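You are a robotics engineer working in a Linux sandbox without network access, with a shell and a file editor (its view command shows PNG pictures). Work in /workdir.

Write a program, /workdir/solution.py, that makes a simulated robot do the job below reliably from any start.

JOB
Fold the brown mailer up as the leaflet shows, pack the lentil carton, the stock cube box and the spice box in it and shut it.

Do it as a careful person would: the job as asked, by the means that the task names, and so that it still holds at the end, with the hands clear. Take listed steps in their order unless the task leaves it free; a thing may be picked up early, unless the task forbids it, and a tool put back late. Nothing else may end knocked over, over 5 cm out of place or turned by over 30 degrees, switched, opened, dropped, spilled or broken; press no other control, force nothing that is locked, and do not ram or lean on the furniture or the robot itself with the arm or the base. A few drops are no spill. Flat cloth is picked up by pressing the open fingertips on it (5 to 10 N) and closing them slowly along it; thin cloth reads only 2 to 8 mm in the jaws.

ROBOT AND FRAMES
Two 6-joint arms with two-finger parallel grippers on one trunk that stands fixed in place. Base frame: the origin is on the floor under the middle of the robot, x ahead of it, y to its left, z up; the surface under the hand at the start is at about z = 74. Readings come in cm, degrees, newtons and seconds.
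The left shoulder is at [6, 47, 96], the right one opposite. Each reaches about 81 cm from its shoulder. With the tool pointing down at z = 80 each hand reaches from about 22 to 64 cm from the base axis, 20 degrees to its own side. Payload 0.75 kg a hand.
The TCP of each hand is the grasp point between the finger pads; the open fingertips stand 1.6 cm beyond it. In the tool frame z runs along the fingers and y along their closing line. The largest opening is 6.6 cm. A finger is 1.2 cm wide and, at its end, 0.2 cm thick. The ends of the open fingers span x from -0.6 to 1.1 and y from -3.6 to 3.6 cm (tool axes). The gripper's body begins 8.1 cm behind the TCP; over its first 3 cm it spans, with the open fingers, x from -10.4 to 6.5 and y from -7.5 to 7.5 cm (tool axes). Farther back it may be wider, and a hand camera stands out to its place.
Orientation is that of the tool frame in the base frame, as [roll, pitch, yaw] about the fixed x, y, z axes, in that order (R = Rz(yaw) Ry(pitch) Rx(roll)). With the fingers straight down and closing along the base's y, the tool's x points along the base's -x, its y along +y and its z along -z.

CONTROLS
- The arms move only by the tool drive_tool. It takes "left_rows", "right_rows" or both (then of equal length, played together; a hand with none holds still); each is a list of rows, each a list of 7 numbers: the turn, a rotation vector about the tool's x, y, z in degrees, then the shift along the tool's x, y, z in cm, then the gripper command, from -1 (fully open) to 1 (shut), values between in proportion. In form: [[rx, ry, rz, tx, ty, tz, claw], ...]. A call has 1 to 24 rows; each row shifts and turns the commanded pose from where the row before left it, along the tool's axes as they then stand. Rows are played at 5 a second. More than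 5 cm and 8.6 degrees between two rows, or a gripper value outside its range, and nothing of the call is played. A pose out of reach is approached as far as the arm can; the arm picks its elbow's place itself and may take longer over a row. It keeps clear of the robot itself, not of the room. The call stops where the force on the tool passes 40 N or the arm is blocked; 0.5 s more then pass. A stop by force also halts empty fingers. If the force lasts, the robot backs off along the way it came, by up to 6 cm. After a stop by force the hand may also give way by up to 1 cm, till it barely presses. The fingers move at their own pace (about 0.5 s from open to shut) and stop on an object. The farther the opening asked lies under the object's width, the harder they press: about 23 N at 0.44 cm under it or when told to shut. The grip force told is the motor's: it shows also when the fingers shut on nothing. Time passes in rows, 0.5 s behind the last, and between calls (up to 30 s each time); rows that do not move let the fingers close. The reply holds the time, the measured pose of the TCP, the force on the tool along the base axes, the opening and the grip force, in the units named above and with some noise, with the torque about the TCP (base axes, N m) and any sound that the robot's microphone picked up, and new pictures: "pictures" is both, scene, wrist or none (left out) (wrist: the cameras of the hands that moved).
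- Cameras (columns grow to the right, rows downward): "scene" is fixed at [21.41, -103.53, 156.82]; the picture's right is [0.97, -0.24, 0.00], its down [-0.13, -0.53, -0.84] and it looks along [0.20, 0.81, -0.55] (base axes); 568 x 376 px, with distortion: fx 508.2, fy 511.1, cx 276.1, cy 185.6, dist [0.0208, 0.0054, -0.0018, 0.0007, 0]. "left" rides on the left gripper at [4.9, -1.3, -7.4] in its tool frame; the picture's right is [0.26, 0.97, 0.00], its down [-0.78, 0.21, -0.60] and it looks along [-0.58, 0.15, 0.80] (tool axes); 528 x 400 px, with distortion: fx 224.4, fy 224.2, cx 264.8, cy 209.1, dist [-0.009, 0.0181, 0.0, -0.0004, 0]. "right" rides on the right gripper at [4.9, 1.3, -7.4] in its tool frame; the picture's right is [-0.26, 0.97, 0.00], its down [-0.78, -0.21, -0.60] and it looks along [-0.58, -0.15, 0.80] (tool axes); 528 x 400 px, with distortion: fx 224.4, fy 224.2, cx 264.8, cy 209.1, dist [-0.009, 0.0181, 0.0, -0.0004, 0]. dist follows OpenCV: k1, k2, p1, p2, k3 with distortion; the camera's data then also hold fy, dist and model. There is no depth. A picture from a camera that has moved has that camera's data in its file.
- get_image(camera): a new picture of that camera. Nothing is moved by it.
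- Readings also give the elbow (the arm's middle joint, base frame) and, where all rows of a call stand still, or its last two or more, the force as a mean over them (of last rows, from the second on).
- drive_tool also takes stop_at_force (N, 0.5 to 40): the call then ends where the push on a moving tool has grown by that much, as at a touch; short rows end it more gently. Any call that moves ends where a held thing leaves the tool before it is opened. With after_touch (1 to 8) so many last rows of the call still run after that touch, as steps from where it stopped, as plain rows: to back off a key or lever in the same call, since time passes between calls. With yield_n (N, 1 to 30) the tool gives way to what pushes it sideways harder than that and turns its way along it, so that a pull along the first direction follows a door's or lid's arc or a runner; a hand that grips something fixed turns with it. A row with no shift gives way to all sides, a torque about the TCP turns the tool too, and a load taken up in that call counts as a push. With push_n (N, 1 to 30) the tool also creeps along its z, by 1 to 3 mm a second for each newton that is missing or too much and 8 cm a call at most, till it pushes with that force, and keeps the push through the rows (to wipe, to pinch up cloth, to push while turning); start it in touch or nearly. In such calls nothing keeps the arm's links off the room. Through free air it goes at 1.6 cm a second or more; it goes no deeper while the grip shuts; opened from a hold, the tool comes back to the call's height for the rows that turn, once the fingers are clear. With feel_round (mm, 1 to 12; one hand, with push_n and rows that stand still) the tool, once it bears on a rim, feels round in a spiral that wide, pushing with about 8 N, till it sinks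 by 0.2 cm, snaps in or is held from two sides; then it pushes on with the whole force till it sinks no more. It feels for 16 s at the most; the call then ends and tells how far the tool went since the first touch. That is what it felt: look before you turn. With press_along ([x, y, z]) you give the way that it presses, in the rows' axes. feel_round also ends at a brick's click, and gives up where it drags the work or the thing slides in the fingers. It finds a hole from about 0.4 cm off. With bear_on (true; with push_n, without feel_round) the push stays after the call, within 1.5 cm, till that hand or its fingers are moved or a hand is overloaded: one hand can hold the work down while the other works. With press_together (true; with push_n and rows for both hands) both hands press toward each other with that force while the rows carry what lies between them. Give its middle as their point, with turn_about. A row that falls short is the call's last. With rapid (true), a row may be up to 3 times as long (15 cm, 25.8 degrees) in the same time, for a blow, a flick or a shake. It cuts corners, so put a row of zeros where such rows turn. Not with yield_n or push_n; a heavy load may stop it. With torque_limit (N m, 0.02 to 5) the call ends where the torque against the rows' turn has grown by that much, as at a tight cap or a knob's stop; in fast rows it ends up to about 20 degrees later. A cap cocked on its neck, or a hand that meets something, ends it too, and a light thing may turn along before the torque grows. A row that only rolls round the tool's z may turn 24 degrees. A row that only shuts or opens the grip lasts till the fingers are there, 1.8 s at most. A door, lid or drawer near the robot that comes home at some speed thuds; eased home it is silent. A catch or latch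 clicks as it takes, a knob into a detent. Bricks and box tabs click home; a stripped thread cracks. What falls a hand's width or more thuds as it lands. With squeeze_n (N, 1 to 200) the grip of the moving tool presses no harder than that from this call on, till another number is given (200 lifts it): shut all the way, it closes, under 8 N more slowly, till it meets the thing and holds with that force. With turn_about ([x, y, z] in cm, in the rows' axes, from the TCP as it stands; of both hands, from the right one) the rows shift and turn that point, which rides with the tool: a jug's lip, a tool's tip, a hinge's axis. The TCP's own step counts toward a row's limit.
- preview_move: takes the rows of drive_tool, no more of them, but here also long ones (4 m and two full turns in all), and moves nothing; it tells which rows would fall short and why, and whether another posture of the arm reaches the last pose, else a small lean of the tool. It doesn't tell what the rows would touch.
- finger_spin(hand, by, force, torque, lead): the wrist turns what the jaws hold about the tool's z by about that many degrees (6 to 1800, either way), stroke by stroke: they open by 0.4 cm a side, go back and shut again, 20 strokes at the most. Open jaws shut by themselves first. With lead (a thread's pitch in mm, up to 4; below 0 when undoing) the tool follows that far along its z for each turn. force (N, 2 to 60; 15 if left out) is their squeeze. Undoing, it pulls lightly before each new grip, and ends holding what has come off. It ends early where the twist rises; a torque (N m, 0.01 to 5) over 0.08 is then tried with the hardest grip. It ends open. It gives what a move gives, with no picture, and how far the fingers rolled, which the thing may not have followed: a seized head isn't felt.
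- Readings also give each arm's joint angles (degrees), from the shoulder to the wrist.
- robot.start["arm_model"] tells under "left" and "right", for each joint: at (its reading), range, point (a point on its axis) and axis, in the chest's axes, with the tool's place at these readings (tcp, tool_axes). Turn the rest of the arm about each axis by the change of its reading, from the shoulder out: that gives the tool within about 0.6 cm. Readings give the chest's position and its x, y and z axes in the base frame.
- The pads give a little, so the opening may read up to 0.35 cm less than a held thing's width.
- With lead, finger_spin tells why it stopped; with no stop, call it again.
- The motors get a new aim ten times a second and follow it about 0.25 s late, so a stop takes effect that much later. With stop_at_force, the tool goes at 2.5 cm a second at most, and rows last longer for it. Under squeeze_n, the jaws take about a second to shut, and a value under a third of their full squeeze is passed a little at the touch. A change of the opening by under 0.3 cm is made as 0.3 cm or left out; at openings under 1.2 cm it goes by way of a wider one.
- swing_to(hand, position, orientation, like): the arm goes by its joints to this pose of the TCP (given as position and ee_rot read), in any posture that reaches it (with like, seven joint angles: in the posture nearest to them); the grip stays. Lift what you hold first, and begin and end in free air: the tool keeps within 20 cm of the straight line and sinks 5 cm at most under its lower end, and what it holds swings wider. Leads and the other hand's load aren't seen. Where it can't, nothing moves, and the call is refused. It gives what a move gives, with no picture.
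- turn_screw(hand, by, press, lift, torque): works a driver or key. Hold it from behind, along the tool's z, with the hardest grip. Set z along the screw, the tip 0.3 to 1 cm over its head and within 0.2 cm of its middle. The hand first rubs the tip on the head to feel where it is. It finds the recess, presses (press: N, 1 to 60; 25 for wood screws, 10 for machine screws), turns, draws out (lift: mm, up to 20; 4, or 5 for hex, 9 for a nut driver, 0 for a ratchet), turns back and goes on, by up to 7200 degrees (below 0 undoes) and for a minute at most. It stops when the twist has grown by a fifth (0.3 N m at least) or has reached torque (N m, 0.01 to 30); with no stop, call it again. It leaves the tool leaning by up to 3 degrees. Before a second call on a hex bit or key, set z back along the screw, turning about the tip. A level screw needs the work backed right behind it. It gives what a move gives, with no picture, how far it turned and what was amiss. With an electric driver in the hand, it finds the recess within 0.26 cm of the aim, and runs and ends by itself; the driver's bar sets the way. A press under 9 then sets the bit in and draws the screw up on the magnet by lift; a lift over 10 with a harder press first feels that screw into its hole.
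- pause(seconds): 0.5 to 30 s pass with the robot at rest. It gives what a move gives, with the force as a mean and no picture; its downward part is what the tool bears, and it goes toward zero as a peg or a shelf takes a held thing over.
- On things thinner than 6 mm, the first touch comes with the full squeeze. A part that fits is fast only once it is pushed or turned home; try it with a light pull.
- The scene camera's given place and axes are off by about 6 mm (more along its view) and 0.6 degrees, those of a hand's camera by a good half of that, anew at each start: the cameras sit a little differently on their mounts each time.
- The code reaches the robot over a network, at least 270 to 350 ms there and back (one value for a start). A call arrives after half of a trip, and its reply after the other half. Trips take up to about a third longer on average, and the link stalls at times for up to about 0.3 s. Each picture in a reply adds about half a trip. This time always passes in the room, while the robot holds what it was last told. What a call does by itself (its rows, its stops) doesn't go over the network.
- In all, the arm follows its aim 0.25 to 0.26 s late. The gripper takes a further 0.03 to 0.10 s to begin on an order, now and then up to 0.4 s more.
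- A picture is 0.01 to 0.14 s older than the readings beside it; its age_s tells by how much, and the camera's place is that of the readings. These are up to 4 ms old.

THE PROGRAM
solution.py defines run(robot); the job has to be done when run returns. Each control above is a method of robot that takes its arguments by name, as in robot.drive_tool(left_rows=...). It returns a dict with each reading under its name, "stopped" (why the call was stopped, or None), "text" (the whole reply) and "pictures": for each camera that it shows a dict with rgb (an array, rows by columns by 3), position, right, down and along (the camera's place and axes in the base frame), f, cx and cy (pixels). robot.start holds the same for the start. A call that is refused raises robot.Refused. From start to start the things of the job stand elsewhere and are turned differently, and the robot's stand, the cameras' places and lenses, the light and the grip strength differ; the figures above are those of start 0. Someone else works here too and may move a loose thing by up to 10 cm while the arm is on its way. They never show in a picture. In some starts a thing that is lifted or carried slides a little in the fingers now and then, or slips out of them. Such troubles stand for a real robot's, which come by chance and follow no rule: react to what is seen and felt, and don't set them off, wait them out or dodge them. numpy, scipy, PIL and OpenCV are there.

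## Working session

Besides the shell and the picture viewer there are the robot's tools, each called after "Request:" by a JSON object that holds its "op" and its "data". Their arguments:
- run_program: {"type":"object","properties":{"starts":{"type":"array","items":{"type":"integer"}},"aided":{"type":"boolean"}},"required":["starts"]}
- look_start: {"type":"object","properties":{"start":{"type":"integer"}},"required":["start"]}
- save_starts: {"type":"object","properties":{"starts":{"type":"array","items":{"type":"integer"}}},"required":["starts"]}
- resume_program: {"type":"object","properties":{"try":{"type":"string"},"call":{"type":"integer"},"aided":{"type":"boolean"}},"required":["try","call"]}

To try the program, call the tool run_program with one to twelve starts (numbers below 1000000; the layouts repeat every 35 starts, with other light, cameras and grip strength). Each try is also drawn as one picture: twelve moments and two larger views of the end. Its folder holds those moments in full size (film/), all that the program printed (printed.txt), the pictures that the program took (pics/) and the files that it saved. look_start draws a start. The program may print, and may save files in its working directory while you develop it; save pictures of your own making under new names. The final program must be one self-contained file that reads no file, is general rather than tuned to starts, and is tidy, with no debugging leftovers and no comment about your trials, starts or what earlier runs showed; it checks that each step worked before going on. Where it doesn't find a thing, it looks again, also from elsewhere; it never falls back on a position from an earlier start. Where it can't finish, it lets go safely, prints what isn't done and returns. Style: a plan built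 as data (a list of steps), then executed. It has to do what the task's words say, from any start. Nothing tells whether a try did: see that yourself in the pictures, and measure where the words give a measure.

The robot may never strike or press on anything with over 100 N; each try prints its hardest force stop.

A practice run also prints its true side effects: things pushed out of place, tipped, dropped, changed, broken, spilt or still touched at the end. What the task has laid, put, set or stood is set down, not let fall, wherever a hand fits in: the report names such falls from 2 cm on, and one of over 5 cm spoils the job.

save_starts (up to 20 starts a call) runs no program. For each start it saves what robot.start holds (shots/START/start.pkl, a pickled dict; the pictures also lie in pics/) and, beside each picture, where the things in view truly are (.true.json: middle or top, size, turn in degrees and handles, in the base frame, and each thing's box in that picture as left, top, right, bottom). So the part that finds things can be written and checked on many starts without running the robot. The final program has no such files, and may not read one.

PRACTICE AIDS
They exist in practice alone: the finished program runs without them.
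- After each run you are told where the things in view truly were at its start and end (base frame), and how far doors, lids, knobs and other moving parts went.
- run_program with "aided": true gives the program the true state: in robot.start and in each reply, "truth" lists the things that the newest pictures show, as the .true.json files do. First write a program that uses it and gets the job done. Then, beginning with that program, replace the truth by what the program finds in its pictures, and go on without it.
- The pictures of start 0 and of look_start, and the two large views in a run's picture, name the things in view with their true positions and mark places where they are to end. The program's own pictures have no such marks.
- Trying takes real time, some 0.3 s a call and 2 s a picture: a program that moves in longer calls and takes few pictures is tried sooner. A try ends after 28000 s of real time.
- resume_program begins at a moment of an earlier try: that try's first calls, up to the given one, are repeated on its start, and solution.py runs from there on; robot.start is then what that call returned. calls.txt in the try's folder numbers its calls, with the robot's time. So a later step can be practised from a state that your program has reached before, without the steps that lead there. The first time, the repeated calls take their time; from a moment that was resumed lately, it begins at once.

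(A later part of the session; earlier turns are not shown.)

Request:
{"op": "run_program", "data": {"starts": [1057,1058,1059,1060,1061,1062,1063,1064,1065,1066,1067,1068]}}

```text
start 1057: the program ran to its end; ended at 1465 s after 719 calls; force stops 0; side effects: none; picture: runs/101_start1057/film.png
truly, at the start (base frame, cm): brown mailer middle [30.6, 7.3, 74.1], turned -109.0 degrees; lentil carton middle [50.3, 27.5, 74.9], turned -106.0 degrees; brown mailer inside top [31.0, 7.2, 74.3], turned -109.0 degrees; stock cube box middle [52.6, 18.9, 74.9], turned -92.0 degrees; spice box middle [63.2, -10.0, 74.9], turned -98.0 degrees; brown mailer right back ear middle [35.0, -6.9, 74.1], turned to 0.0 degrees (shut 90.0, open 0.0); brown mailer right outer wall middle [26.5, -4.7, 74.1], turned to -0.0 degrees (shut 90.0, open 0.0); brown mailer right lid wing middle [43.8, -8.5, 74.1], turned to 0.0 degrees (shut 90.0, open 0.0); brown mailer right wall top middle [25.5, -7.8, 74.1], turned to 0.0 degrees (shut 90.0, open 0.0); brown mailer right inner wall middle [24.5, -10.8, 74.1], turned to 0.0 degrees (shut 90.0, open 0.0); brown mailer back wall middle [39.0, 4.5, 74.1], turned to -0.0 degrees (shut 90.0, open 0.0); brown mailer lid middle [47.1, 1.8, 74.1], turned to -0.0 degrees (shut 90.0, open 0.0); brown mailer left inner wall middle [36.7, 25.5, 74.1], turned to 0.0 degrees (shut 90.0, open 0.0); brown mailer left wall top middle [35.7, 22.5, 74.1], turned to 0.0 degrees (shut 90.0, open 0.0); brown mailer right front ear middle [18.5, -1.4, 74.1], turned to -0.0 degrees (shut 90.0, open 0.0); brown mailer left outer wall middle [34.7, 19.4, 74.1], turned to -0.0 degrees (shut 90.0, open 0.0)
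truly, at the end (base frame, cm): brown mailer right wall top middle [38.9, -7.7, 80.0], turned to 81.6 degrees (shut 90.0, open 0.0); brown mailer left wall top middle [38.8, 11.3, 79.9], turned to 91.1 degrees (shut 90.0, open 0.0); brown mailer right outer wall middle [38.9, -8.0, 77.1], turned to 89.6 degrees (shut 90.0, open 0.0); brown mailer left outer wall middle [38.8, 11.7, 77.1], turned to 89.5 degrees (shut 90.0, open 0.0); brown mailer right inner wall middle [38.8, -7.3, 77.2], turned to 97.6 degrees (shut 90.0, open 0.0); brown mailer left inner wall middle [38.8, 10.9, 77.1], turned to 88.2 degrees (shut 90.0, open 0.0); brown mailer left lid wing middle [38.8, 10.3, 77.6], turned to 95.1 degrees (shut 90.0, open 0.0); brown mailer right lid wing middle [38.8, -6.5, 77.6], turned to 99.5 degrees (shut 90.0, open 0.0); eight-sided hub middle [26.0, -38.5, 77.9], turned -90.0 degrees; brown mailer lid middle [38.8, 1.8, 79.7], turned to 91.1 degrees (shut 90.0, open 0.0); brown mailer front wall middle [32.9, 1.8, 77.0], turned to 89.2 degrees (shut 90.0, open 0.0); brown mailer tuck flap middle [33.2, 1.8, 76.9], turned to 88.5 degrees (shut 90.0, open 0.0); marble foot middle [40.0, -38.5, 76.7], turned -90.0 degrees; brown mailer back wall middle [44.6, 1.8, 77.1], turned to 91.2 degrees (shut 90.0, open 0.0); yoghurt maker cover middle [34.2, 56.0, 79.6], turned 180.0 degrees; square post middle [54.5, -43.0, 75.2], turned -98.0 degrees
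truly, parts that move: brown mailer right back ear turns from 90 (shut) to 0 (open) degrees: 0 at the start, -16.8 to 162.4 on the way, 89.5 at the end; brown mailer right outer wall turns from 90 (shut) to 0 (open) degrees: -0 at the start, -0.2 to 90.5 on the way, 89.6 at the end; brown mailer right lid wing turns from 90 (shut) to 0 (open) degrees: 0 at the start, -2.8 to 172 on the way, 99.5 at the end; brown mailer right wall top turns from 90 (shut) to 0 (open) degrees: 0 at the start, -0.2 to 98.9 on the way, 81.6 at the end; brown mailer right inner wall turns from 90 (shut) to 0 (open) degrees: 0 at the start, 0 to 109.8 on the way, 97.6 at the end; brown mailer back wall turns from 90 (shut) to 0 (open) degrees: -0 at the start, -0 to 149.3 on the way, 91.2 at the end; brown mailer lid turns from 90 (shut) to 0 (open) degrees: -0 at the start, -5.3 to 91.1 on the way, 91.1 at the end; brown mailer left inner wall turns from 90 (shut) to 0 (open) degrees: 0 at the start, 0 to 105.9 on the way, 88.2 at the end
The mailer is folded, packed and shut.

start 1058: the program ran to its end; ended at 1344 s after 661 calls; force stops 0; side effects: none; picture: runs/101_start1058/film.png
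truly, at the start (base frame, cm): brown mailer middle [36.6, -5.5, 74.1], turned -82.0 degrees; lentil carton middle [52.4, 28.8, 74.9], turned -109.0 degrees; brown mailer inside top [37.0, -5.4, 74.3], turned -82.0 degrees; stock cube box middle [50.4, 15.4, 74.9], turned -71.0 degrees; spice box middle [55.2, -24.8, 74.9], turned -77.0 degrees; brown mailer right front ear middle [29.6, -18.6, 74.1], turned to -0.0 degrees (shut 90.0, open 0.0); brown mailer front wall middle [27.9, -6.7, 74.1], turned to 0.0 degrees (shut 90.0, open 0.0); brown mailer right outer wall middle [38.3, -18.1, 74.1], turned to -0.0 degrees (shut 90.0, open 0.0); brown mailer right wall top middle [38.8, -21.3, 74.1], turned to 0.0 degrees (shut 90.0, open 0.0); brown mailer left inner wall middle [34.0, 13.5, 74.1], turned to 0.0 degrees (shut 90.0, open 0.0); brown mailer right inner wall middle [39.2, -24.5, 74.1], turned to 0.0 degrees (shut 90.0, open 0.0); brown mailer left wall top middle [34.4, 10.4, 74.1], turned to 0.0 degrees (shut 90.0, open 0.0); brown mailer right back ear middle [46.8, -16.3, 74.1], turned to 0.0 degrees (shut 90.0, open 0.0); brown mailer back wall middle [45.3, -4.3, 74.1], turned to -0.0 degrees (shut 90.0, open 0.0); brown mailer left outer wall middle [34.9, 7.2, 74.1], turned to -0.0 degrees (shut 90.0, open 0.0); brown mailer left front ear middle [26.4, 5.3, 74.1], turned to -0.0 degrees (shut 90.0, open 0.0)
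truly, at the end (base frame, cm): brown mailer left wall top middle [39.7, 10.9, 79.9], turned to 91.9 degrees (shut 90.0, open 0.0); brown mailer right wall top middle [39.5, -8.2, 80.0], turned to 81.6 degrees (shut 90.0, open 0.0); brown mailer left outer wall middle [39.7, 11.2, 77.1], turned to 89.5 degrees (shut 90.0, open 0.0); brown mailer right outer wall middle [39.5, -8.5, 77.1], turned to 89.6 degrees (shut 90.0, open 0.0); brown mailer left lid wing middle [39.6, 9.9, 77.7], turned to 92.5 degrees (shut 90.0, open 0.0); brown mailer left inner wall middle [39.7, 10.5, 77.1], turned to 87.4 degrees (shut 90.0, open 0.0); brown mailer right inner wall middle [39.5, -7.8, 77.2], turned to 97.7 degrees (shut 90.0, open 0.0); brown mailer right lid wing middle [39.5, -7.2, 77.7], turned to 95.4 degrees (shut 90.0, open 0.0); eight-sided hub middle [26.0, -38.5, 77.9], turned -90.0 degrees; brown mailer lid middle [39.6, 1.3, 79.8], turned to 90.1 degrees (shut 90.0, open 0.0); brown mailer tuck flap middle [33.9, 1.4, 77.1], turned to 89.5 degrees (shut 90.0, open 0.0); brown mailer front wall middle [33.6, 1.4, 77.0], turned to 89.1 degrees (shut 90.0, open 0.0); marble foot middle [40.0, -38.5, 76.7], turned -90.0 degrees; brown mailer back wall middle [45.4, 1.3, 77.1], turned to 91.3 degrees (shut 90.0, open 0.0); square post middle [54.5, -43.0, 75.2], turned -98.0 degrees; yoghurt maker cover middle [34.2, 56.0, 79.6], turned 180.0 degrees
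truly, parts that move: brown mailer right front ear turns from 90 (shut) to 0 (open) degrees: -0 at the start, -36.6 to 157.3 on the way, 89.5 at the end; brown mailer front wall turns from 90 (shut) to 0 (open) degrees: 0 at the start, 0 to 149 on the way, 89.1 at the end; brown mailer right outer wall turns from 90 (shut) to 0 (open) degrees: -0 at the start, -0.2 to 90.5 on the way, 89.6 at the end; brown mailer right wall top turns from 90 (shut) to 0 (open) degrees: 0 at the start, -0.1 to 98.1 on the way, 81.6 at the end; brown mailer left inner wall turns from 90 (shut) to 0 (open) degrees: 0 at the start, 0 to 110.4 on the way, 87.4 at the end; brown mailer right inner wall turns from 90 (shut) to 0 (open) degrees: 0 at the start, 0 to 109.2 on the way, 97.7 at the end; brown mailer left wall top turns from 90 (shut) to 0 (open) degrees: 0 at the start, -0.1 to 98.9 on the way, 91.9 at the end; brown mailer right back ear turns from 90 (shut) to 0 (open) degrees: 0 at the start, -17.1 to 161.5 on the way, 89.5 at the end
The mailer is folded, packed and shut.

start 1059: the program ran to its end; ended at 1277 s after 603 calls; force stops 0; side effects: none; picture: runs/101_start1059/film.png
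truly, at the start (base frame, cm): brown mailer middle [34.4, -4.4, 74.1], turned -81.0 degrees; lentil carton middle [41.4, 27.5, 74.9], turned -57.0 degrees; brown mailer inside top [34.8, -4.3, 74.3], turned -81.0 degrees; stock cube box middle [47.1, 17.8, 74.9], turned -55.0 degrees; spice box middle [55.4, -20.5, 74.9], turned -55.0 degrees; brown mailer right outer wall middle [36.4, -17.0, 74.1], turned to -0.0 degrees (shut 90.0, open 0.0); brown mailer right wall top middle [36.9, -20.2, 74.1], turned to 0.0 degrees (shut 90.0, open 0.0); brown mailer right inner wall middle [37.4, -23.3, 74.1], turned to 0.0 degrees (shut 90.0, open 0.0); brown mailer right back ear middle [44.9, -15.0, 74.1], turned to 0.0 degrees (shut 90.0, open 0.0); brown mailer right front ear middle [27.7, -17.7, 74.1], turned to -0.0 degrees (shut 90.0, open 0.0); brown mailer back wall middle [43.2, -3.0, 74.1], turned to -0.0 degrees (shut 90.0, open 0.0); brown mailer right lid wing middle [53.5, -12.4, 74.1], turned to 0.0 degrees (shut 90.0, open 0.0); brown mailer left inner wall middle [31.5, 14.6, 74.1], turned to 0.0 degrees (shut 90.0, open 0.0); brown mailer front wall middle [25.8, -5.7, 74.1], turned to 0.0 degrees (shut 90.0, open 0.0); brown mailer left wall top middle [32.0, 11.4, 74.1], turned to 0.0 degrees (shut 90.0, open 0.0); brown mailer left back ear middle [41.1, 8.9, 74.1], turned to 0.0 degrees (shut 90.0, open 0.0)
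truly, at the end (base frame, cm): brown mailer left wall top middle [38.5, 11.3, 79.9], turned to 92.9 degrees (shut 90.0, open 0.0); brown mailer right wall top middle [38.8, -7.7, 80.0], turned to 80.8 degrees (shut 90.0, open 0.0); brown mailer left outer wall middle [38.5, 11.7, 77.1], turned to 89.5 degrees (shut 90.0, open 0.0); brown mailer right outer wall middle [38.8, -8.0, 77.1], turned to 89.6 degrees (shut 90.0, open 0.0); brown mailer left lid wing middle [38.5, 10.3, 77.6], turned to 94.4 degrees (shut 90.0, open 0.0); brown mailer left inner wall middle [38.5, 10.9, 77.1], turned to 86.4 degrees (shut 90.0, open 0.0); brown mailer right inner wall middle [38.8, -7.3, 77.2], turned to 98.4 degrees (shut 90.0, open 0.0); brown mailer right lid wing middle [38.7, -6.6, 77.6], turned to 96.7 degrees (shut 90.0, open 0.0); eight-sided hub middle [26.0, -38.5, 77.9], turned -90.0 degrees; brown mailer lid middle [38.7, 1.8, 79.7], turned to 90.9 degrees (shut 90.0, open 0.0); brown mailer front wall middle [32.7, 1.7, 77.0], turned to 89.2 degrees (shut 90.0, open 0.0); brown mailer tuck flap middle [33.0, 1.7, 77.0], turned to 88.6 degrees (shut 90.0, open 0.0); marble foot middle [40.0, -38.5, 76.7], turned -90.0 degrees; brown mailer back wall middle [44.5, 1.9, 77.1], turned to 91.2 degrees (shut 90.0, open 0.0); yoghurt maker cover middle [34.2, 56.0, 79.6], turned 180.0 degrees; square post middle [54.5, -43.0, 75.2], turned -98.0 degrees
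truly, parts that move: brown mailer right outer wall turns from 90 (shut) to 0 (open) degrees: -0 at the start, -0.2 to 90.5 on the way, 89.6 at the end; brown mailer right wall top turns from 90 (shut) to 0 (open) degrees: 0 at the start, -0.1 to 98.5 on the way, 80.8 at the end; brown mailer right inner wall turns from 90 (shut) to 0 (open) degrees: 0 at the start, 0 to 109.9 on the way, 98.4 at the end; brown mailer right back ear turns from 90 (shut) to 0 (open) degrees: 0 at the start, -16.3 to 162.1 on the way, 89.5 at the end; brown mailer right front ear turns from 90 (shut) to 0 (open) degrees: -0 at the start, -36.8 to 159.1 on the way, 89.5 at the end; brown mailer back wall turns from 90 (shut) to 0 (open) degrees: -0 at the start, -0 to 149.2 on the way, 91.2 at the end; brown mailer right lid wing turns from 90 (shut) to 0 (open) degrees: 0 at the start, -1.7 to 168.3 on the way, 96.7 at the end; brown mailer left inner wall turns from 90 (shut) to 0 (open) degrees: 0 at the start, 0 to 110.8 on the way, 86.4 at the end
The mailer is folded, packed and shut.

start 1060: the program ran to its end; ended at 1352 s after 635 calls; force stops 0; side effects: none; picture: runs/101_start1060/film.png
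truly, at the start (base frame, cm): brown mailer middle [34.5, 0.3, 74.1], turned -95.0 degrees; lentil carton middle [38.6, 26.8, 74.9], turned -67.0 degrees; brown mailer inside top [34.9, 0.2, 74.3], turned -95.0 degrees; stock cube box middle [50.7, 20.0, 74.9], turned -111.0 degrees; spice box middle [51.0, -30.0, 74.9], turned -73.0 degrees; brown mailer right outer wall middle [33.4, -12.4, 74.1], turned to -0.0 degrees (shut 90.0, open 0.0); brown mailer right wall top middle [33.1, -15.6, 74.1], turned to 0.0 degrees (shut 90.0, open 0.0); brown mailer left inner wall middle [36.3, 19.4, 74.1], turned to 0.0 degrees (shut 90.0, open 0.0); brown mailer right inner wall middle [32.8, -18.8, 74.1], turned to 0.0 degrees (shut 90.0, open 0.0); brown mailer left wall top middle [36.0, 16.2, 74.1], turned to 0.0 degrees (shut 90.0, open 0.0); brown mailer right front ear middle [24.8, -11.0, 74.1], turned to -0.0 degrees (shut 90.0, open 0.0); brown mailer left outer wall middle [35.7, 13.0, 74.1], turned to -0.0 degrees (shut 90.0, open 0.0); brown mailer right back ear middle [42.1, -12.6, 74.1], turned to 0.0 degrees (shut 90.0, open 0.0); brown mailer left front ear middle [27.0, 13.1, 74.1], turned to -0.0 degrees (shut 90.0, open 0.0); brown mailer left back ear middle [44.3, 11.5, 74.1], turned to 0.0 degrees (shut 90.0, open 0.0); brown mailer front wall middle [25.8, 1.1, 74.1], turned to 0.0 degrees (shut 90.0, open 0.0)
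truly, at the end (base frame, cm): brown mailer right wall top middle [37.6, -8.6, 80.0], turned to 81.0 degrees (shut 90.0, open 0.0); brown mailer left wall top middle [37.9, 10.4, 80.0], turned to 82.5 degrees (shut 90.0, open 0.0); brown mailer right outer wall middle [37.6, -8.9, 77.1], turned to 89.6 degrees (shut 90.0, open 0.0); brown mailer left outer wall middle [37.9, 10.8, 77.1], turned to 89.6 degrees (shut 90.0, open 0.0); brown mailer right inner wall middle [37.6, -8.2, 77.2], turned to 98.3 degrees (shut 90.0, open 0.0); brown mailer right lid wing middle [37.6, -7.6, 77.6], turned to 93.6 degrees (shut 90.0, open 0.0); brown mailer left inner wall middle [37.9, 10.1, 77.2], turned to 96.7 degrees (shut 90.0, open 0.0); brown mailer left lid wing middle [37.9, 9.5, 77.6], turned to 94.1 degrees (shut 90.0, open 0.0); brown mailer lid middle [37.8, 0.9, 79.7], turned to 91.0 degrees (shut 90.0, open 0.0); brown mailer front wall middle [31.8, 1.0, 77.0], turned to 89.1 degrees (shut 90.0, open 0.0); brown mailer tuck flap middle [32.1, 1.0, 76.9], turned to 88.6 degrees (shut 90.0, open 0.0); brown mailer back wall middle [43.6, 0.8, 77.1], turned to 91.3 degrees (shut 90.0, open 0.0); eight-sided hub middle [26.0, -43.5, 77.9], turned -90.0 degrees; marble foot middle [40.0, -43.5, 76.7], turned -90.0 degrees; yoghurt maker cover middle [34.0, 51.4, 79.6], turned 179.0 degrees; square post middle [54.5, -48.0, 75.2], turned -98.0 degrees
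truly, parts that move: brown mailer right outer wall turns from 90 (shut) to 0 (open) degrees: -0 at the start, -0.2 to 90.5 on the way, 89.6 at the end; brown mailer right wall top turns from 90 (shut) to 0 (open) degrees: 0 at the start, -0.3 to 99 on the way, 81 at the end; brown mailer left inner wall turns from 90 (shut) to 0 (open) degrees: 0 at the start, 0 to 109.1 on the way, 96.7 at the end; brown mailer right inner wall turns from 90 (shut) to 0 (open) degrees: 0 at the start, 0 to 110 on the way, 98.3 at the end; brown mailer left wall top turns from 90 (shut) to 0 (open) degrees: 0 at the start, -0.1 to 98.7 on the way, 82.5 at the end; brown mailer right front ear turns from 90 (shut) to 0 (open) degrees: -0 at the start, -37.4 to 159.8 on the way, 89.5 at the end; brown mailer left outer wall turns from 90 (shut) to 0 (open) degrees: -0 at the start, -0.2 to 90.6 on the way, 89.6 at the end; brown mailer right back ear turns from 90 (shut) to 0 (open) degrees: 0 at the start, -17.7 to 161.4 on the way, 89.5 at the end
The mailer is folded, packed and shut.

start 1061: the program ran to its end; ended at 1333 s after 631 calls; force stops 0; side effects: none; picture: runs/101_start1061/film.png
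truly, at the start (base frame, cm): brown mailer middle [33.0, 0.4, 74.1], turned -112.0 degrees; lentil carton middle [39.3, 28.5, 74.9], turned -56.0 degrees; brown mailer inside top [33.4, 0.2, 74.3], turned -112.0 degrees; stock cube box middle [54.8, 17.5, 74.9], turned -68.0 degrees; spice box middle [49.9, -24.4, 74.9], turned -124.0 degrees; brown mailer left inner wall middle [40.3, 18.1, 74.1], turned to 0.0 degrees (shut 90.0, open 0.0); brown mailer left wall top middle [39.1, 15.1, 74.1], turned to 0.0 degrees (shut 90.0, open 0.0); brown mailer left outer wall middle [37.9, 12.1, 74.1], turned to -0.0 degrees (shut 90.0, open 0.0); brown mailer right back ear middle [36.4, -14.1, 74.1], turned to 0.0 degrees (shut 90.0, open 0.0); brown mailer right outer wall middle [28.2, -11.4, 74.1], turned to -0.0 degrees (shut 90.0, open 0.0); brown mailer back wall middle [41.2, -3.0, 74.1], turned to -0.0 degrees (shut 90.0, open 0.0); brown mailer left back ear middle [45.6, 8.2, 74.1], turned to 0.0 degrees (shut 90.0, open 0.0); brown mailer left front ear middle [29.6, 14.9, 74.1], turned to -0.0 degrees (shut 90.0, open 0.0); brown mailer right wall top middle [26.9, -14.4, 74.1], turned to 0.0 degrees (shut 90.0, open 0.0); brown mailer right inner wall middle [25.7, -17.4, 74.1], turned to 0.0 degrees (shut 90.0, open 0.0); brown mailer right lid wing middle [45.1, -16.4, 74.1], turned to 0.0 degrees (shut 90.0, open 0.0)
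truly, at the end (base frame, cm): brown mailer right wall top middle [39.5, -8.2, 80.0], turned to 81.0 degrees (shut 90.0, open 0.0); brown mailer left wall top middle [39.4, 10.9, 80.0], turned to 83.0 degrees (shut 90.0, open 0.0); brown mailer right outer wall middle [39.5, -8.5, 77.1], turned to 89.6 degrees (shut 90.0, open 0.0); brown mailer right inner wall middle [39.5, -7.8, 77.2], turned to 98.2 degrees (shut 90.0, open 0.0); brown mailer left outer wall middle [39.4, 11.2, 77.1], turned to 89.6 degrees (shut 90.0, open 0.0); brown mailer right lid wing middle [39.5, -7.0, 77.7], turned to 98.7 degrees (shut 90.0, open 0.0); brown mailer left lid wing middle [39.3, 10.0, 77.6], turned to 91.8 degrees (shut 90.0, open 0.0); brown mailer left inner wall middle [39.4, 10.5, 77.2], turned to 96.2 degrees (shut 90.0, open 0.0); eight-sided hub middle [26.0, -38.5, 77.9], turned -90.0 degrees; brown mailer lid middle [39.5, 1.3, 79.8], turned to 90.6 degrees (shut 90.0, open 0.0); brown mailer front wall middle [33.5, 1.3, 77.0], turned to 89.2 degrees (shut 90.0, open 0.0); brown mailer tuck flap middle [33.8, 1.3, 77.0], turned to 89.0 degrees (shut 90.0, open 0.0); marble foot middle [40.0, -38.5, 76.7], turned -90.0 degrees; brown mailer back wall middle [45.3, 1.4, 77.1], turned to 91.2 degrees (shut 90.0, open 0.0); yoghurt maker cover middle [34.2, 56.0, 79.6], turned 180.0 degrees; square post middle [54.5, -43.0, 75.2], turned -98.0 degrees
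truly, parts that move: brown mailer left inner wall turns from 90 (shut) to 0 (open) degrees: 0 at the start, -0.4 to 108.8 on the way, 96.2 at the end; brown mailer left wall top turns from 90 (shut) to 0 (open) degrees: 0 at the start, -0.1 to 98.6 on the way, 83 at the end; brown mailer left outer wall turns from 90 (shut) to 0 (open) degrees: -0 at the start, -0.2 to 90.5 on the way, 89.6 at the end; brown mailer right back ear turns from 90 (shut) to 0 (open) degrees: 0 at the start, -17.9 to 162 on the way, 89.5 at the end; brown mailer right outer wall turns from 90 (shut) to 0 (open) degrees: -0 at the start, -0.2 to 90.5 on the way, 89.6 at the end; brown mailer back wall turns from 90 (shut) to 0 (open) degrees: -0 at the start, -0 to 149.7 on the way, 91.2 at the end; brown mailer left back ear turns from 90 (shut) to 0 (open) degrees: 0 at the start, -40 to 161.1 on the way, 89.5 at the end; brown mailer left front ear turns from 90 (shut) to 0 (open) degrees: -0 at the start, -30.2 to 167.5 on the way, 89.5 at the end
The mailer is folded, packed and shut.

start 1062: the program ran to its end; ended at 1397 s after 649 calls; force stops 0; side effects: none; picture: runs/101_start1062/film.png
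truly, at the start (base frame, cm): brown mailer middle [34.4, -7.7, 74.1], turned -82.0 degrees; lentil carton middle [41.2, 31.1, 74.9], turned -86.0 degrees; brown mailer inside top [34.8, -7.6, 74.3], turned -82.0 degrees; stock cube box middle [55.3, 14.3, 74.9], turned -67.0 degrees; spice box middle [58.9, -24.2, 74.9], turned -91.0 degrees; brown mailer right outer wall middle [36.2, -20.3, 74.1], turned to -0.0 degrees (shut 90.0, open 0.0); brown mailer right wall top middle [36.6, -23.5, 74.1], turned to 0.0 degrees (shut 90.0, open 0.0); brown mailer right inner wall middle [37.1, -26.7, 74.1], turned to 0.0 degrees (shut 90.0, open 0.0); brown mailer right back ear middle [44.7, -18.5, 74.1], turned to 0.0 degrees (shut 90.0, open 0.0); brown mailer right front ear middle [27.5, -20.9, 74.1], turned to -0.0 degrees (shut 90.0, open 0.0); brown mailer back wall middle [43.2, -6.5, 74.1], turned to -0.0 degrees (shut 90.0, open 0.0); brown mailer front wall middle [25.7, -8.9, 74.1], turned to 0.0 degrees (shut 90.0, open 0.0); brown mailer right lid wing middle [53.3, -16.0, 74.1], turned to 0.0 degrees (shut 90.0, open 0.0); marble foot middle [40.0, -38.5, 76.7], turned -90.0 degrees; brown mailer left inner wall middle [31.8, 11.3, 74.1], turned to 0.0 degrees (shut 90.0, open 0.0); eight-sided hub middle [26.0, -38.5, 77.9], turned -90.0 degrees
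truly, at the end (base frame, cm): brown mailer left wall top middle [37.7, 11.0, 79.9], turned to 92.0 degrees (shut 90.0, open 0.0); brown mailer right wall top middle [37.7, -8.1, 80.0], turned to 80.3 degrees (shut 90.0, open 0.0); brown mailer left outer wall middle [37.7, 11.3, 77.1], turned to 89.5 degrees (shut 90.0, open 0.0); brown mailer right outer wall middle [37.7, -8.4, 77.1], turned to 89.6 degrees (shut 90.0, open 0.0); brown mailer left lid wing middle [37.7, 10.0, 77.6], turned to 93.7 degrees (shut 90.0, open 0.0); brown mailer left inner wall middle [37.7, 10.6, 77.1], turned to 87.3 degrees (shut 90.0, open 0.0); brown mailer right inner wall middle [37.7, -7.7, 77.2], turned to 98.9 degrees (shut 90.0, open 0.0); brown mailer right lid wing middle [37.7, -7.0, 77.6], turned to 96.9 degrees (shut 90.0, open 0.0); eight-sided hub middle [26.0, -38.5, 77.9], turned -90.0 degrees; brown mailer lid middle [37.8, 1.5, 79.7], turned to 90.8 degrees (shut 90.0, open 0.0); brown mailer front wall middle [31.8, 1.5, 77.0], turned to 89.1 degrees (shut 90.0, open 0.0); brown mailer tuck flap middle [32.1, 1.5, 77.0], turned to 88.7 degrees (shut 90.0, open 0.0); marble foot middle [40.0, -38.5, 76.7], turned -90.0 degrees; brown mailer back wall middle [43.6, 1.5, 77.1], turned to 91.3 degrees (shut 90.0, open 0.0); yoghurt maker cover middle [34.2, 56.0, 79.6], turned 180.0 degrees; square post middle [54.5, -43.0, 75.2], turned -98.0 degrees
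truly, parts that move: brown mailer right outer wall turns from 90 (shut) to 0 (open) degrees: -0 at the start, -0.2 to 90.5 on the way, 89.6 at the end; brown mailer right wall top turns from 90 (shut) to 0 (open) degrees: 0 at the start, -0.1 to 98.7 on the way, 80.3 at the end; brown mailer right inner wall turns from 90 (shut) to 0 (open) degrees: 0 at the start, 0 to 109.7 on the way, 98.9 at the end; brown mailer right back ear turns from 90 (shut) to 0 (open) degrees: 0 at the start, -13.7 to 163.1 on the way, 89.5 at the end; brown mailer right front ear turns from 90 (shut) to 0 (open) degrees: -0 at the start, -37.1 to 157.1 on the way, 89.5 at the end; brown mailer back wall turns from 90 (shut) to 0 (open) degrees: -0 at the start, -0 to 148.3 on the way, 91.3 at the end; brown mailer front wall turns from 90 (shut) to 0 (open) degrees: 0 at the start, 0 to 149.4 on the way, 89.1 at the end; brown mailer right lid wing turns from 90 (shut) to 0 (open) degrees: 0 at the start, -1.5 to 170.2 on the way, 96.9 at the end
The mailer is folded, packed and shut.

start 1063: the program ran to its end; ended at 1255 s after 605 calls; force stops 0; side effects: none; picture: runs/101_start1063/film.png
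truly, at the start (base frame, cm): brown mailer middle [29.5, -2.7, 74.1], turned -66.0 degrees; lentil carton middle [40.3, 29.2, 74.9], turned -92.0 degrees; brown mailer inside top [29.9, -2.5, 74.3], turned -66.0 degrees; stock cube box middle [62.0, 10.6, 74.9], turned -76.0 degrees; spice box middle [48.1, -25.2, 74.9], turned -70.0 degrees; brown mailer left back ear middle [32.5, 11.9, 74.1], turned to 0.0 degrees (shut 90.0, open 0.0); brown mailer left lid wing middle [41.1, 14.4, 74.1], turned to 0.0 degrees (shut 90.0, open 0.0); brown mailer left outer wall middle [24.3, 8.9, 74.1], turned to -0.0 degrees (shut 90.0, open 0.0); brown mailer left wall top middle [23.0, 11.9, 74.1], turned to 0.0 degrees (shut 90.0, open 0.0); brown mailer right outer wall middle [34.8, -14.3, 74.1], turned to -0.0 degrees (shut 90.0, open 0.0); brown mailer left inner wall middle [21.7, 14.8, 74.1], turned to 0.0 degrees (shut 90.0, open 0.0); brown mailer right wall top middle [36.1, -17.3, 74.1], turned to 0.0 degrees (shut 90.0, open 0.0); brown mailer right back ear middle [42.4, -10.2, 74.1], turned to 0.0 degrees (shut 90.0, open 0.0); brown mailer back wall middle [37.6, 0.9, 74.1], turned to -0.0 degrees (shut 90.0, open 0.0); brown mailer right front ear middle [26.6, -17.3, 74.1], turned to -0.0 degrees (shut 90.0, open 0.0); brown mailer right inner wall middle [37.4, -20.2, 74.1], turned to 0.0 degrees (shut 90.0, open 0.0)
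truly, at the end (base frame, cm): brown mailer right wall top middle [39.1, -7.9, 80.0], turned to 82.5 degrees (shut 90.0, open 0.0); brown mailer left wall top middle [39.5, 11.2, 80.0], turned to 86.4 degrees (shut 90.0, open 0.0); brown mailer right outer wall middle [39.1, -8.2, 77.1], turned to 89.6 degrees (shut 90.0, open 0.0); brown mailer left outer wall middle [39.5, 11.5, 77.1], turned to 89.5 degrees (shut 90.0, open 0.0); brown mailer right inner wall middle [39.1, -7.5, 77.2], turned to 96.7 degrees (shut 90.0, open 0.0); brown mailer right lid wing middle [39.1, -6.9, 77.6], turned to 95.0 degrees (shut 90.0, open 0.0); brown mailer left inner wall middle [39.5, 10.8, 77.1], turned to 92.9 degrees (shut 90.0, open 0.0); brown mailer left lid wing middle [39.4, 10.2, 77.6], turned to 94.3 degrees (shut 90.0, open 0.0); eight-sided hub middle [26.0, -38.5, 77.9], turned -90.0 degrees; brown mailer lid middle [39.3, 1.6, 79.8], turned to 90.5 degrees (shut 90.0, open 0.0); brown mailer front wall middle [33.3, 1.8, 77.0], turned to 89.1 degrees (shut 90.0, open 0.0); brown mailer tuck flap middle [33.6, 1.8, 77.0], turned to 89.1 degrees (shut 90.0, open 0.0); marble foot middle [40.0, -38.5, 76.7], turned -90.0 degrees; brown mailer back wall middle [45.1, 1.5, 77.1], turned to 91.2 degrees (shut 90.0, open 0.0); yoghurt maker cover middle [34.2, 56.0, 79.6], turned 180.0 degrees; square post middle [54.5, -43.0, 75.2], turned -98.0 degrees
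truly, parts that move: brown mailer left back ear turns from 90 (shut) to 0 (open) degrees: 0 at the start, -35.1 to 164.1 on the way, 89.6 at the end; brown mailer left lid wing turns from 90 (shut) to 0 (open) degrees: 0 at the start, 0 to 163.8 on the way, 94.3 at the end; brown mailer left outer wall turns from 90 (shut) to 0 (open) degrees: -0 at the start, -0.3 to 90.6 on the way, 89.5 at the end; brown mailer left wall top turns from 90 (shut) to 0 (open) degrees: 0 at the start, -0.2 to 98.4 on the way, 86.4 at the end; brown mailer right outer wall turns from 90 (shut) to 0 (open) degrees: -0 at the start, -0.2 to 90.5 on the way, 89.6 at the end; brown mailer left inner wall turns from 90 (shut) to 0 (open) degrees: 0 at the start, 0 to 109.6 on the way, 92.9 at the end; brown mailer right wall top turns from 90 (shut) to 0 (open) degrees: 0 at the start, 0 to 98.8 on the way, 82.5 at the end; brown mailer right back ear turns from 90 (shut) to 0 (open) degrees: 0 at the start, -11.5 to 162.3 on the way, 89.5 at the end
The mailer is folded, packed and shut.

start 1064: the program ran to its end; ended at 1300 s after 597 calls; force stops 0; side effects: none; picture: runs/101_start1064/film.png
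truly, at the start (base frame, cm): brown mailer middle [30.8, -5.0, 74.1], turned -89.0 degrees; lentil carton middle [47.6, 31.2, 74.9], turned -108.0 degrees; brown mailer inside top [31.2, -5.0, 74.3], turned -89.0 degrees; stock cube box middle [53.2, 22.5, 74.9], turned -101.0 degrees; spice box middle [52.0, -25.6, 74.9], turned -78.0 degrees; brown mailer right outer wall middle [31.1, -17.7, 74.1], turned to -0.0 degrees (shut 90.0, open 0.0); brown mailer right back ear middle [39.7, -16.9, 74.1], turned to 0.0 degrees (shut 90.0, open 0.0); brown mailer back wall middle [39.6, -4.8, 74.1], turned to -0.0 degrees (shut 90.0, open 0.0); brown mailer right wall top middle [31.1, -21.0, 74.1], turned to 0.0 degrees (shut 90.0, open 0.0); brown mailer right front ear middle [22.4, -17.3, 74.1], turned to -0.0 degrees (shut 90.0, open 0.0); brown mailer front wall middle [22.1, -5.2, 74.1], turned to 0.0 degrees (shut 90.0, open 0.0); brown mailer right inner wall middle [31.2, -24.2, 74.1], turned to 0.0 degrees (shut 90.0, open 0.0); brown mailer right lid wing middle [48.6, -15.5, 74.1], turned to 0.0 degrees (shut 90.0, open 0.0); brown mailer lid middle [48.3, -4.7, 74.1], turned to -0.0 degrees (shut 90.0, open 0.0); brown mailer left outer wall middle [30.6, 7.8, 74.1], turned to -0.0 degrees (shut 90.0, open 0.0); brown mailer left inner wall middle [30.5, 14.2, 74.1], turned to 0.0 degrees (shut 90.0, open 0.0)
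truly, at the end (base frame, cm): brown mailer right wall top middle [38.2, -8.3, 80.0], turned to 80.1 degrees (shut 90.0, open 0.0); brown mailer left wall top middle [38.3, 10.7, 80.0], turned to 87.9 degrees (shut 90.0, open 0.0); brown mailer right outer wall middle [38.2, -8.7, 77.1], turned to 89.6 degrees (shut 90.0, open 0.0); brown mailer left outer wall middle [38.3, 11.0, 77.1], turned to 89.5 degrees (shut 90.0, open 0.0); brown mailer right inner wall middle [38.2, -8.0, 77.2], turned to 99.1 degrees (shut 90.0, open 0.0); brown mailer right lid wing middle [38.2, -7.3, 77.6], turned to 95.5 degrees (shut 90.0, open 0.0); brown mailer left lid wing middle [38.3, 9.8, 77.6], turned to 91.3 degrees (shut 90.0, open 0.0); brown mailer left inner wall middle [38.3, 10.3, 77.1], turned to 91.3 degrees (shut 90.0, open 0.0); eight-sided hub middle [26.0, -38.5, 77.9], turned -90.0 degrees; brown mailer lid middle [38.3, 1.2, 79.7], turned to 91.0 degrees (shut 90.0, open 0.0); brown mailer front wall middle [32.3, 1.2, 77.0], turned to 89.1 degrees (shut 90.0, open 0.0); brown mailer tuck flap middle [32.6, 1.2, 76.9], turned to 88.6 degrees (shut 90.0, open 0.0); marble foot middle [40.0, -38.5, 76.7], turned -90.0 degrees; brown mailer back wall middle [44.1, 1.2, 77.1], turned to 91.3 degrees (shut 90.0, open 0.0); yoghurt maker cover middle [34.2, 56.0, 79.6], turned 180.0 degrees; square post middle [54.5, -43.0, 75.2], turned -98.0 degrees
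truly, parts that move: brown mailer right outer wall turns from 90 (shut) to 0 (open) degrees: -0 at the start, -0.2 to 90.5 on the way, 89.6 at the end; brown mailer right back ear turns from 90 (shut) to 0 (open) degrees: 0 at the start, -18.4 to 161.2 on the way, 89.5 at the end; brown mailer back wall turns from 90 (shut) to 0 (open) degrees: -0 at the start, -0.1 to 149.9 on the way, 91.3 at the end; brown mailer right wall top turns from 90 (shut) to 0 (open) degrees: 0 at the start, -0.1 to 98.1 on the way, 80.1 at the end; brown mailer right front ear turns from 90 (shut) to 0 (open) degrees: -0 at the start, -36.3 to 157.9 on the way, 89.5 at the end; brown mailer front wall turns from 90 (shut) to 0 (open) degrees: 0 at the start, 0 to 149.1 on the way, 89.1 at the end; brown mailer right inner wall turns from 90 (shut) to 0 (open) degrees: 0 at the start, 0 to 111.1 on the way, 99.1 at the end; brown mailer right lid wing turns from 90 (shut) to 0 (open) degrees: 0 at the start, -3.4 to 165.6 on the way, 95.5 at the end
The mailer is folded, packed and shut.

start 1065: the program ran to its end; ended at 1397 s after 670 calls; force stops 0; side effects: none; picture: runs/101_start1065/film.png
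truly, at the start (base frame, cm): brown mailer middle [32.6, -7.4, 74.1], turned -62.0 degrees; lentil carton middle [42.3, 30.7, 74.9], turned -53.0 degrees; brown mailer inside top [33.0, -7.2, 74.3], turned -62.0 degrees; stock cube box middle [42.4, 18.3, 74.9], turned -99.0 degrees; spice box middle [56.9, -23.3, 74.9], turned -75.0 degrees; brown mailer left lid wing middle [43.1, 10.4, 74.1], turned to 0.0 degrees (shut 90.0, open 0.0); brown mailer left back ear middle [34.6, 7.3, 74.1], turned to 0.0 degrees (shut 90.0, open 0.0); brown mailer front wall middle [24.9, -11.5, 74.1], turned to 0.0 degrees (shut 90.0, open 0.0); brown mailer right outer wall middle [38.6, -18.7, 74.1], turned to -0.0 degrees (shut 90.0, open 0.0); brown mailer back wall middle [40.4, -3.3, 74.1], turned to -0.0 degrees (shut 90.0, open 0.0); brown mailer right front ear middle [30.7, -22.2, 74.1], turned to -0.0 degrees (shut 90.0, open 0.0); brown mailer left inner wall middle [23.6, 9.5, 74.1], turned to 0.0 degrees (shut 90.0, open 0.0); brown mailer right back ear middle [46.0, -14.0, 74.1], turned to 0.0 degrees (shut 90.0, open 0.0); brown mailer right wall top middle [40.1, -21.5, 74.1], turned to 0.0 degrees (shut 90.0, open 0.0); brown mailer tuck flap middle [55.3, 4.6, 74.1], turned to -0.0 degrees (shut 90.0, open 0.0); brown mailer left wall top middle [25.1, 6.7, 74.1], turned to 0.0 degrees (shut 90.0, open 0.0)
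truly, at the end (base frame, cm): brown mailer right wall top middle [38.4, -7.6, 80.0], turned to 81.6 degrees (shut 90.0, open 0.0); brown mailer left wall top middle [39.7, 11.4, 79.9], turned to 93.2 degrees (shut 90.0, open 0.0); brown mailer right outer wall middle [38.3, -7.9, 77.1], turned to 89.6 degrees (shut 90.0, open 0.0); brown mailer right inner wall middle [38.4, -7.2, 77.2], turned to 97.6 degrees (shut 90.0, open 0.0); brown mailer right lid wing middle [38.4, -6.5, 77.8], turned to 96.5 degrees (shut 90.0, open 0.0); brown mailer left outer wall middle [39.7, 11.8, 77.1], turned to 89.5 degrees (shut 90.0, open 0.0); brown mailer left lid wing middle [39.6, 10.5, 77.8], turned to 92.2 degrees (shut 90.0, open 0.0); brown mailer left inner wall middle [39.7, 11.0, 77.1], turned to 86.1 degrees (shut 90.0, open 0.0); brown mailer lid middle [39.1, 1.9, 79.9], turned to 89.3 degrees (shut 90.0, open 0.0); eight-sided hub middle [26.0, -38.5, 77.9], turned -90.0 degrees; brown mailer tuck flap middle [33.4, 2.3, 77.3], turned to 90.3 degrees (shut 90.0, open 0.0); brown mailer front wall middle [33.1, 2.3, 77.0], turned to 89.1 degrees (shut 90.0, open 0.0); marble foot middle [40.0, -38.5, 76.7], turned -90.0 degrees; brown mailer back wall middle [44.9, 1.5, 77.1], turned to 91.3 degrees (shut 90.0, open 0.0); yoghurt maker cover middle [34.2, 56.0, 79.6], turned 180.0 degrees; square post middle [54.5, -43.0, 75.2], turned -98.0 degrees
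truly, parts that move: brown mailer left lid wing turns from 90 (shut) to 0 (open) degrees: 0 at the start, 0 to 160.2 on the way, 92.2 at the end; brown mailer left back ear turns from 90 (shut) to 0 (open) degrees: 0 at the start, -38.8 to 161 on the way, 89.5 at the end; brown mailer front wall turns from 90 (shut) to 0 (open) degrees: 0 at the start, 0 to 149.4 on the way, 89.1 at the end; brown mailer right outer wall turns from 90 (shut) to 0 (open) degrees: -0 at the start, -0.2 to 90.5 on the way, 89.6 at the end; brown mailer back wall turns from 90 (shut) to 0 (open) degrees: -0 at the start, -0 to 148.6 on the way, 91.3 at the end; brown mailer right front ear turns from 90 (shut) to 0 (open) degrees: -0 at the start, -36.9 to 160.3 on the way, 89.5 at the end; brown mailer left inner wall turns from 90 (shut) to 0 (open) degrees: 0 at the start, 0 to 111 on the way, 86.1 at the end; brown mailer right back ear turns from 90 (shut) to 0 (open) degrees: 0 at the start, -14.9 to 159.6 on the way, 89.5 at the end
The mailer is folded, packed and shut.

start 1066: the program ran to its end; ended at 1362 s after 631 calls; force stops 0; side effects: none; picture: runs/101_start1066/film.png
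truly, at the start (base frame, cm): brown mailer middle [29.2, -1.9, 74.1], turned -108.0 degrees; lentil carton middle [48.4, 29.4, 74.9], turned -96.0 degrees; brown mailer inside top [29.6, -2.0, 74.3], turned -108.0 degrees; stock cube box middle [61.2, 16.9, 74.9], turned -71.0 degrees; spice box middle [55.7, -24.5, 74.9], turned -79.0 degrees; brown mailer left inner wall middle [35.2, 16.3, 74.1], turned to 0.0 degrees (shut 90.0, open 0.0); brown mailer left wall top middle [34.2, 13.3, 74.1], turned to 0.0 degrees (shut 90.0, open 0.0); brown mailer left outer wall middle [33.2, 10.2, 74.1], turned to -0.0 degrees (shut 90.0, open 0.0); brown mailer left back ear middle [41.2, 6.9, 74.1], turned to 0.0 degrees (shut 90.0, open 0.0); brown mailer left front ear middle [24.7, 12.3, 74.1], turned to -0.0 degrees (shut 90.0, open 0.0); brown mailer right outer wall middle [25.2, -14.0, 74.1], turned to -0.0 degrees (shut 90.0, open 0.0); brown mailer left lid wing middle [49.2, 2.9, 74.1], turned to 0.0 degrees (shut 90.0, open 0.0); brown mailer right wall top middle [24.2, -17.1, 74.1], turned to 0.0 degrees (shut 90.0, open 0.0); brown mailer right back ear middle [33.6, -16.1, 74.1], turned to 0.0 degrees (shut 90.0, open 0.0); brown mailer right front ear middle [17.2, -10.7, 74.1], turned to -0.0 degrees (shut 90.0, open 0.0); brown mailer right inner wall middle [23.2, -20.1, 74.1], turned to 0.0 degrees (shut 90.0, open 0.0)
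truly, at the end (base frame, cm): brown mailer left wall top middle [38.4, 10.9, 80.0], turned to 81.5 degrees (shut 90.0, open 0.0); brown mailer right wall top middle [38.4, -8.1, 80.0], turned to 81.9 degrees (shut 90.0, open 0.0); brown mailer left outer wall middle [38.4, 11.3, 77.1], turned to 89.6 degrees (shut 90.0, open 0.0); brown mailer right outer wall middle [38.4, -8.4, 77.1], turned to 89.6 degrees (shut 90.0, open 0.0); brown mailer left inner wall middle [38.4, 10.6, 77.2], turned to 97.7 degrees (shut 90.0, open 0.0); brown mailer right inner wall middle [38.4, -7.7, 77.2], turned to 97.3 degrees (shut 90.0, open 0.0); brown mailer left lid wing middle [38.4, 10.0, 77.6], turned to 92.8 degrees (shut 90.0, open 0.0); brown mailer right lid wing middle [38.4, -7.1, 77.6], turned to 95.6 degrees (shut 90.0, open 0.0); eight-sided hub middle [26.0, -38.5, 77.9], turned -90.0 degrees; brown mailer lid middle [38.4, 1.4, 79.7], turned to 91.0 degrees (shut 90.0, open 0.0); brown mailer front wall middle [32.5, 1.4, 77.0], turned to 89.2 degrees (shut 90.0, open 0.0); brown mailer tuck flap middle [32.8, 1.4, 76.9], turned to 88.5 degrees (shut 90.0, open 0.0); marble foot middle [40.0, -38.5, 76.7], turned -90.0 degrees; brown mailer back wall middle [44.2, 1.4, 77.1], turned to 91.3 degrees (shut 90.0, open 0.0); yoghurt maker cover middle [34.2, 56.0, 79.6], turned 180.0 degrees; square post middle [54.5, -43.0, 75.2], turned -98.0 degrees
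truly, parts that move: brown mailer left inner wall turns from 90 (shut) to 0 (open) degrees: 0 at the start, 0 to 109.9 on the way, 97.7 at the end; brown mailer left wall top turns from 90 (shut) to 0 (open) degrees: 0 at the start, 0 to 98.9 on the way, 81.5 at the end; brown mailer left outer wall turns from 90 (shut) to 0 (open) degrees: -0 at the start, -0.2 to 90.6 on the way, 89.6 at the end; brown mailer left back ear turns from 90 (shut) to 0 (open) degrees: 0 at the start, -38.5 to 162.1 on the way, 89.5 at the end; brown mailer left front ear turns from 90 (shut) to 0 (open) degrees: -0 at the start, -28.7 to 163 on the way, 89.5 at the end; brown mailer right outer wall turns from 90 (shut) to 0 (open) degrees: -0 at the start, -0.2 to 90.5 on the way, 89.6 at the end; brown mailer left lid wing turns from 90 (shut) to 0 (open) degrees: 0 at the start, 0 to 161.3 on the way, 92.8 at the end; brown mailer right wall top turns from 90 (shut) to 0 (open) degrees: 0 at the start, -0.1 to 98.7 on the way, 81.9 at the end
The mailer is folded, packed and shut.

start 1067: the program ran to its end; ended at 1403 s after 712 calls; force stops 0; side effects: none; picture: runs/101_start1067/film.png
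truly, at the start (base frame, cm): brown mailer middle [29.4, 1.7, 74.1], turned -100.0 degrees; lentil carton middle [47.7, 27.0, 74.9], turned -77.0 degrees; brown mailer inside top [29.8, 1.6, 74.3], turned -100.0 degrees; stock cube box middle [54.5, 17.1, 74.9], turned -94.0 degrees; spice box middle [55.5, -20.5, 74.9], turned -85.0 degrees; brown mailer right back ear middle [35.7, -11.8, 74.1], turned to 0.0 degrees (shut 90.0, open 0.0); brown mailer right outer wall middle [27.1, -10.9, 74.1], turned to -0.0 degrees (shut 90.0, open 0.0); brown mailer right wall top middle [26.5, -14.0, 74.1], turned to 0.0 degrees (shut 90.0, open 0.0); brown mailer back wall middle [38.0, 0.1, 74.1], turned to -0.0 degrees (shut 90.0, open 0.0); brown mailer right lid wing middle [44.7, -12.1, 74.1], turned to 0.0 degrees (shut 90.0, open 0.0); brown mailer right inner wall middle [25.9, -17.2, 74.1], turned to 0.0 degrees (shut 90.0, open 0.0); brown mailer lid middle [46.5, -1.5, 74.1], turned to -0.0 degrees (shut 90.0, open 0.0); brown mailer front wall middle [20.7, 3.3, 74.1], turned to 0.0 degrees (shut 90.0, open 0.0); brown mailer left wall top middle [32.3, 17.4, 74.1], turned to 0.0 degrees (shut 90.0, open 0.0); brown mailer left outer wall middle [31.7, 14.2, 74.1], turned to -0.0 degrees (shut 90.0, open 0.0); brown mailer left inner wall middle [32.8, 20.5, 74.1], turned to 0.0 degrees (shut 90.0, open 0.0)
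truly, at the end (base frame, cm): brown mailer right wall top middle [38.6, -8.0, 80.0], turned to 82.5 degrees (shut 90.0, open 0.0); brown mailer left wall top middle [38.8, 11.0, 80.0], turned to 88.6 degrees (shut 90.0, open 0.0); brown mailer right outer wall middle [38.6, -8.3, 77.1], turned to 89.6 degrees (shut 90.0, open 0.0); brown mailer left outer wall middle [38.8, 11.4, 77.1], turned to 89.5 degrees (shut 90.0, open 0.0); brown mailer right inner wall middle [38.6, -7.6, 77.2], turned to 96.7 degrees (shut 90.0, open 0.0); brown mailer right lid wing middle [38.6, -7.0, 77.6], turned to 94.9 degrees (shut 90.0, open 0.0); brown mailer left inner wall middle [38.8, 10.7, 77.1], turned to 90.7 degrees (shut 90.0, open 0.0); brown mailer left lid wing middle [38.7, 10.1, 77.6], turned to 93.0 degrees (shut 90.0, open 0.0); eight-sided hub middle [26.0, -38.5, 77.9], turned -90.0 degrees; brown mailer lid middle [38.7, 1.5, 79.7], turned to 91.0 degrees (shut 90.0, open 0.0); brown mailer front wall middle [32.7, 1.6, 77.0], turned to 89.1 degrees (shut 90.0, open 0.0); brown mailer tuck flap middle [33.0, 1.6, 76.9], turned to 88.6 degrees (shut 90.0, open 0.0); marble foot middle [40.0, -38.5, 76.7], turned -90.0 degrees; brown mailer back wall middle [44.5, 1.5, 77.1], turned to 91.3 degrees (shut 90.0, open 0.0); yoghurt maker cover middle [34.2, 56.0, 79.6], turned 180.0 degrees; square post middle [54.5, -43.0, 75.2], turned -98.0 degrees
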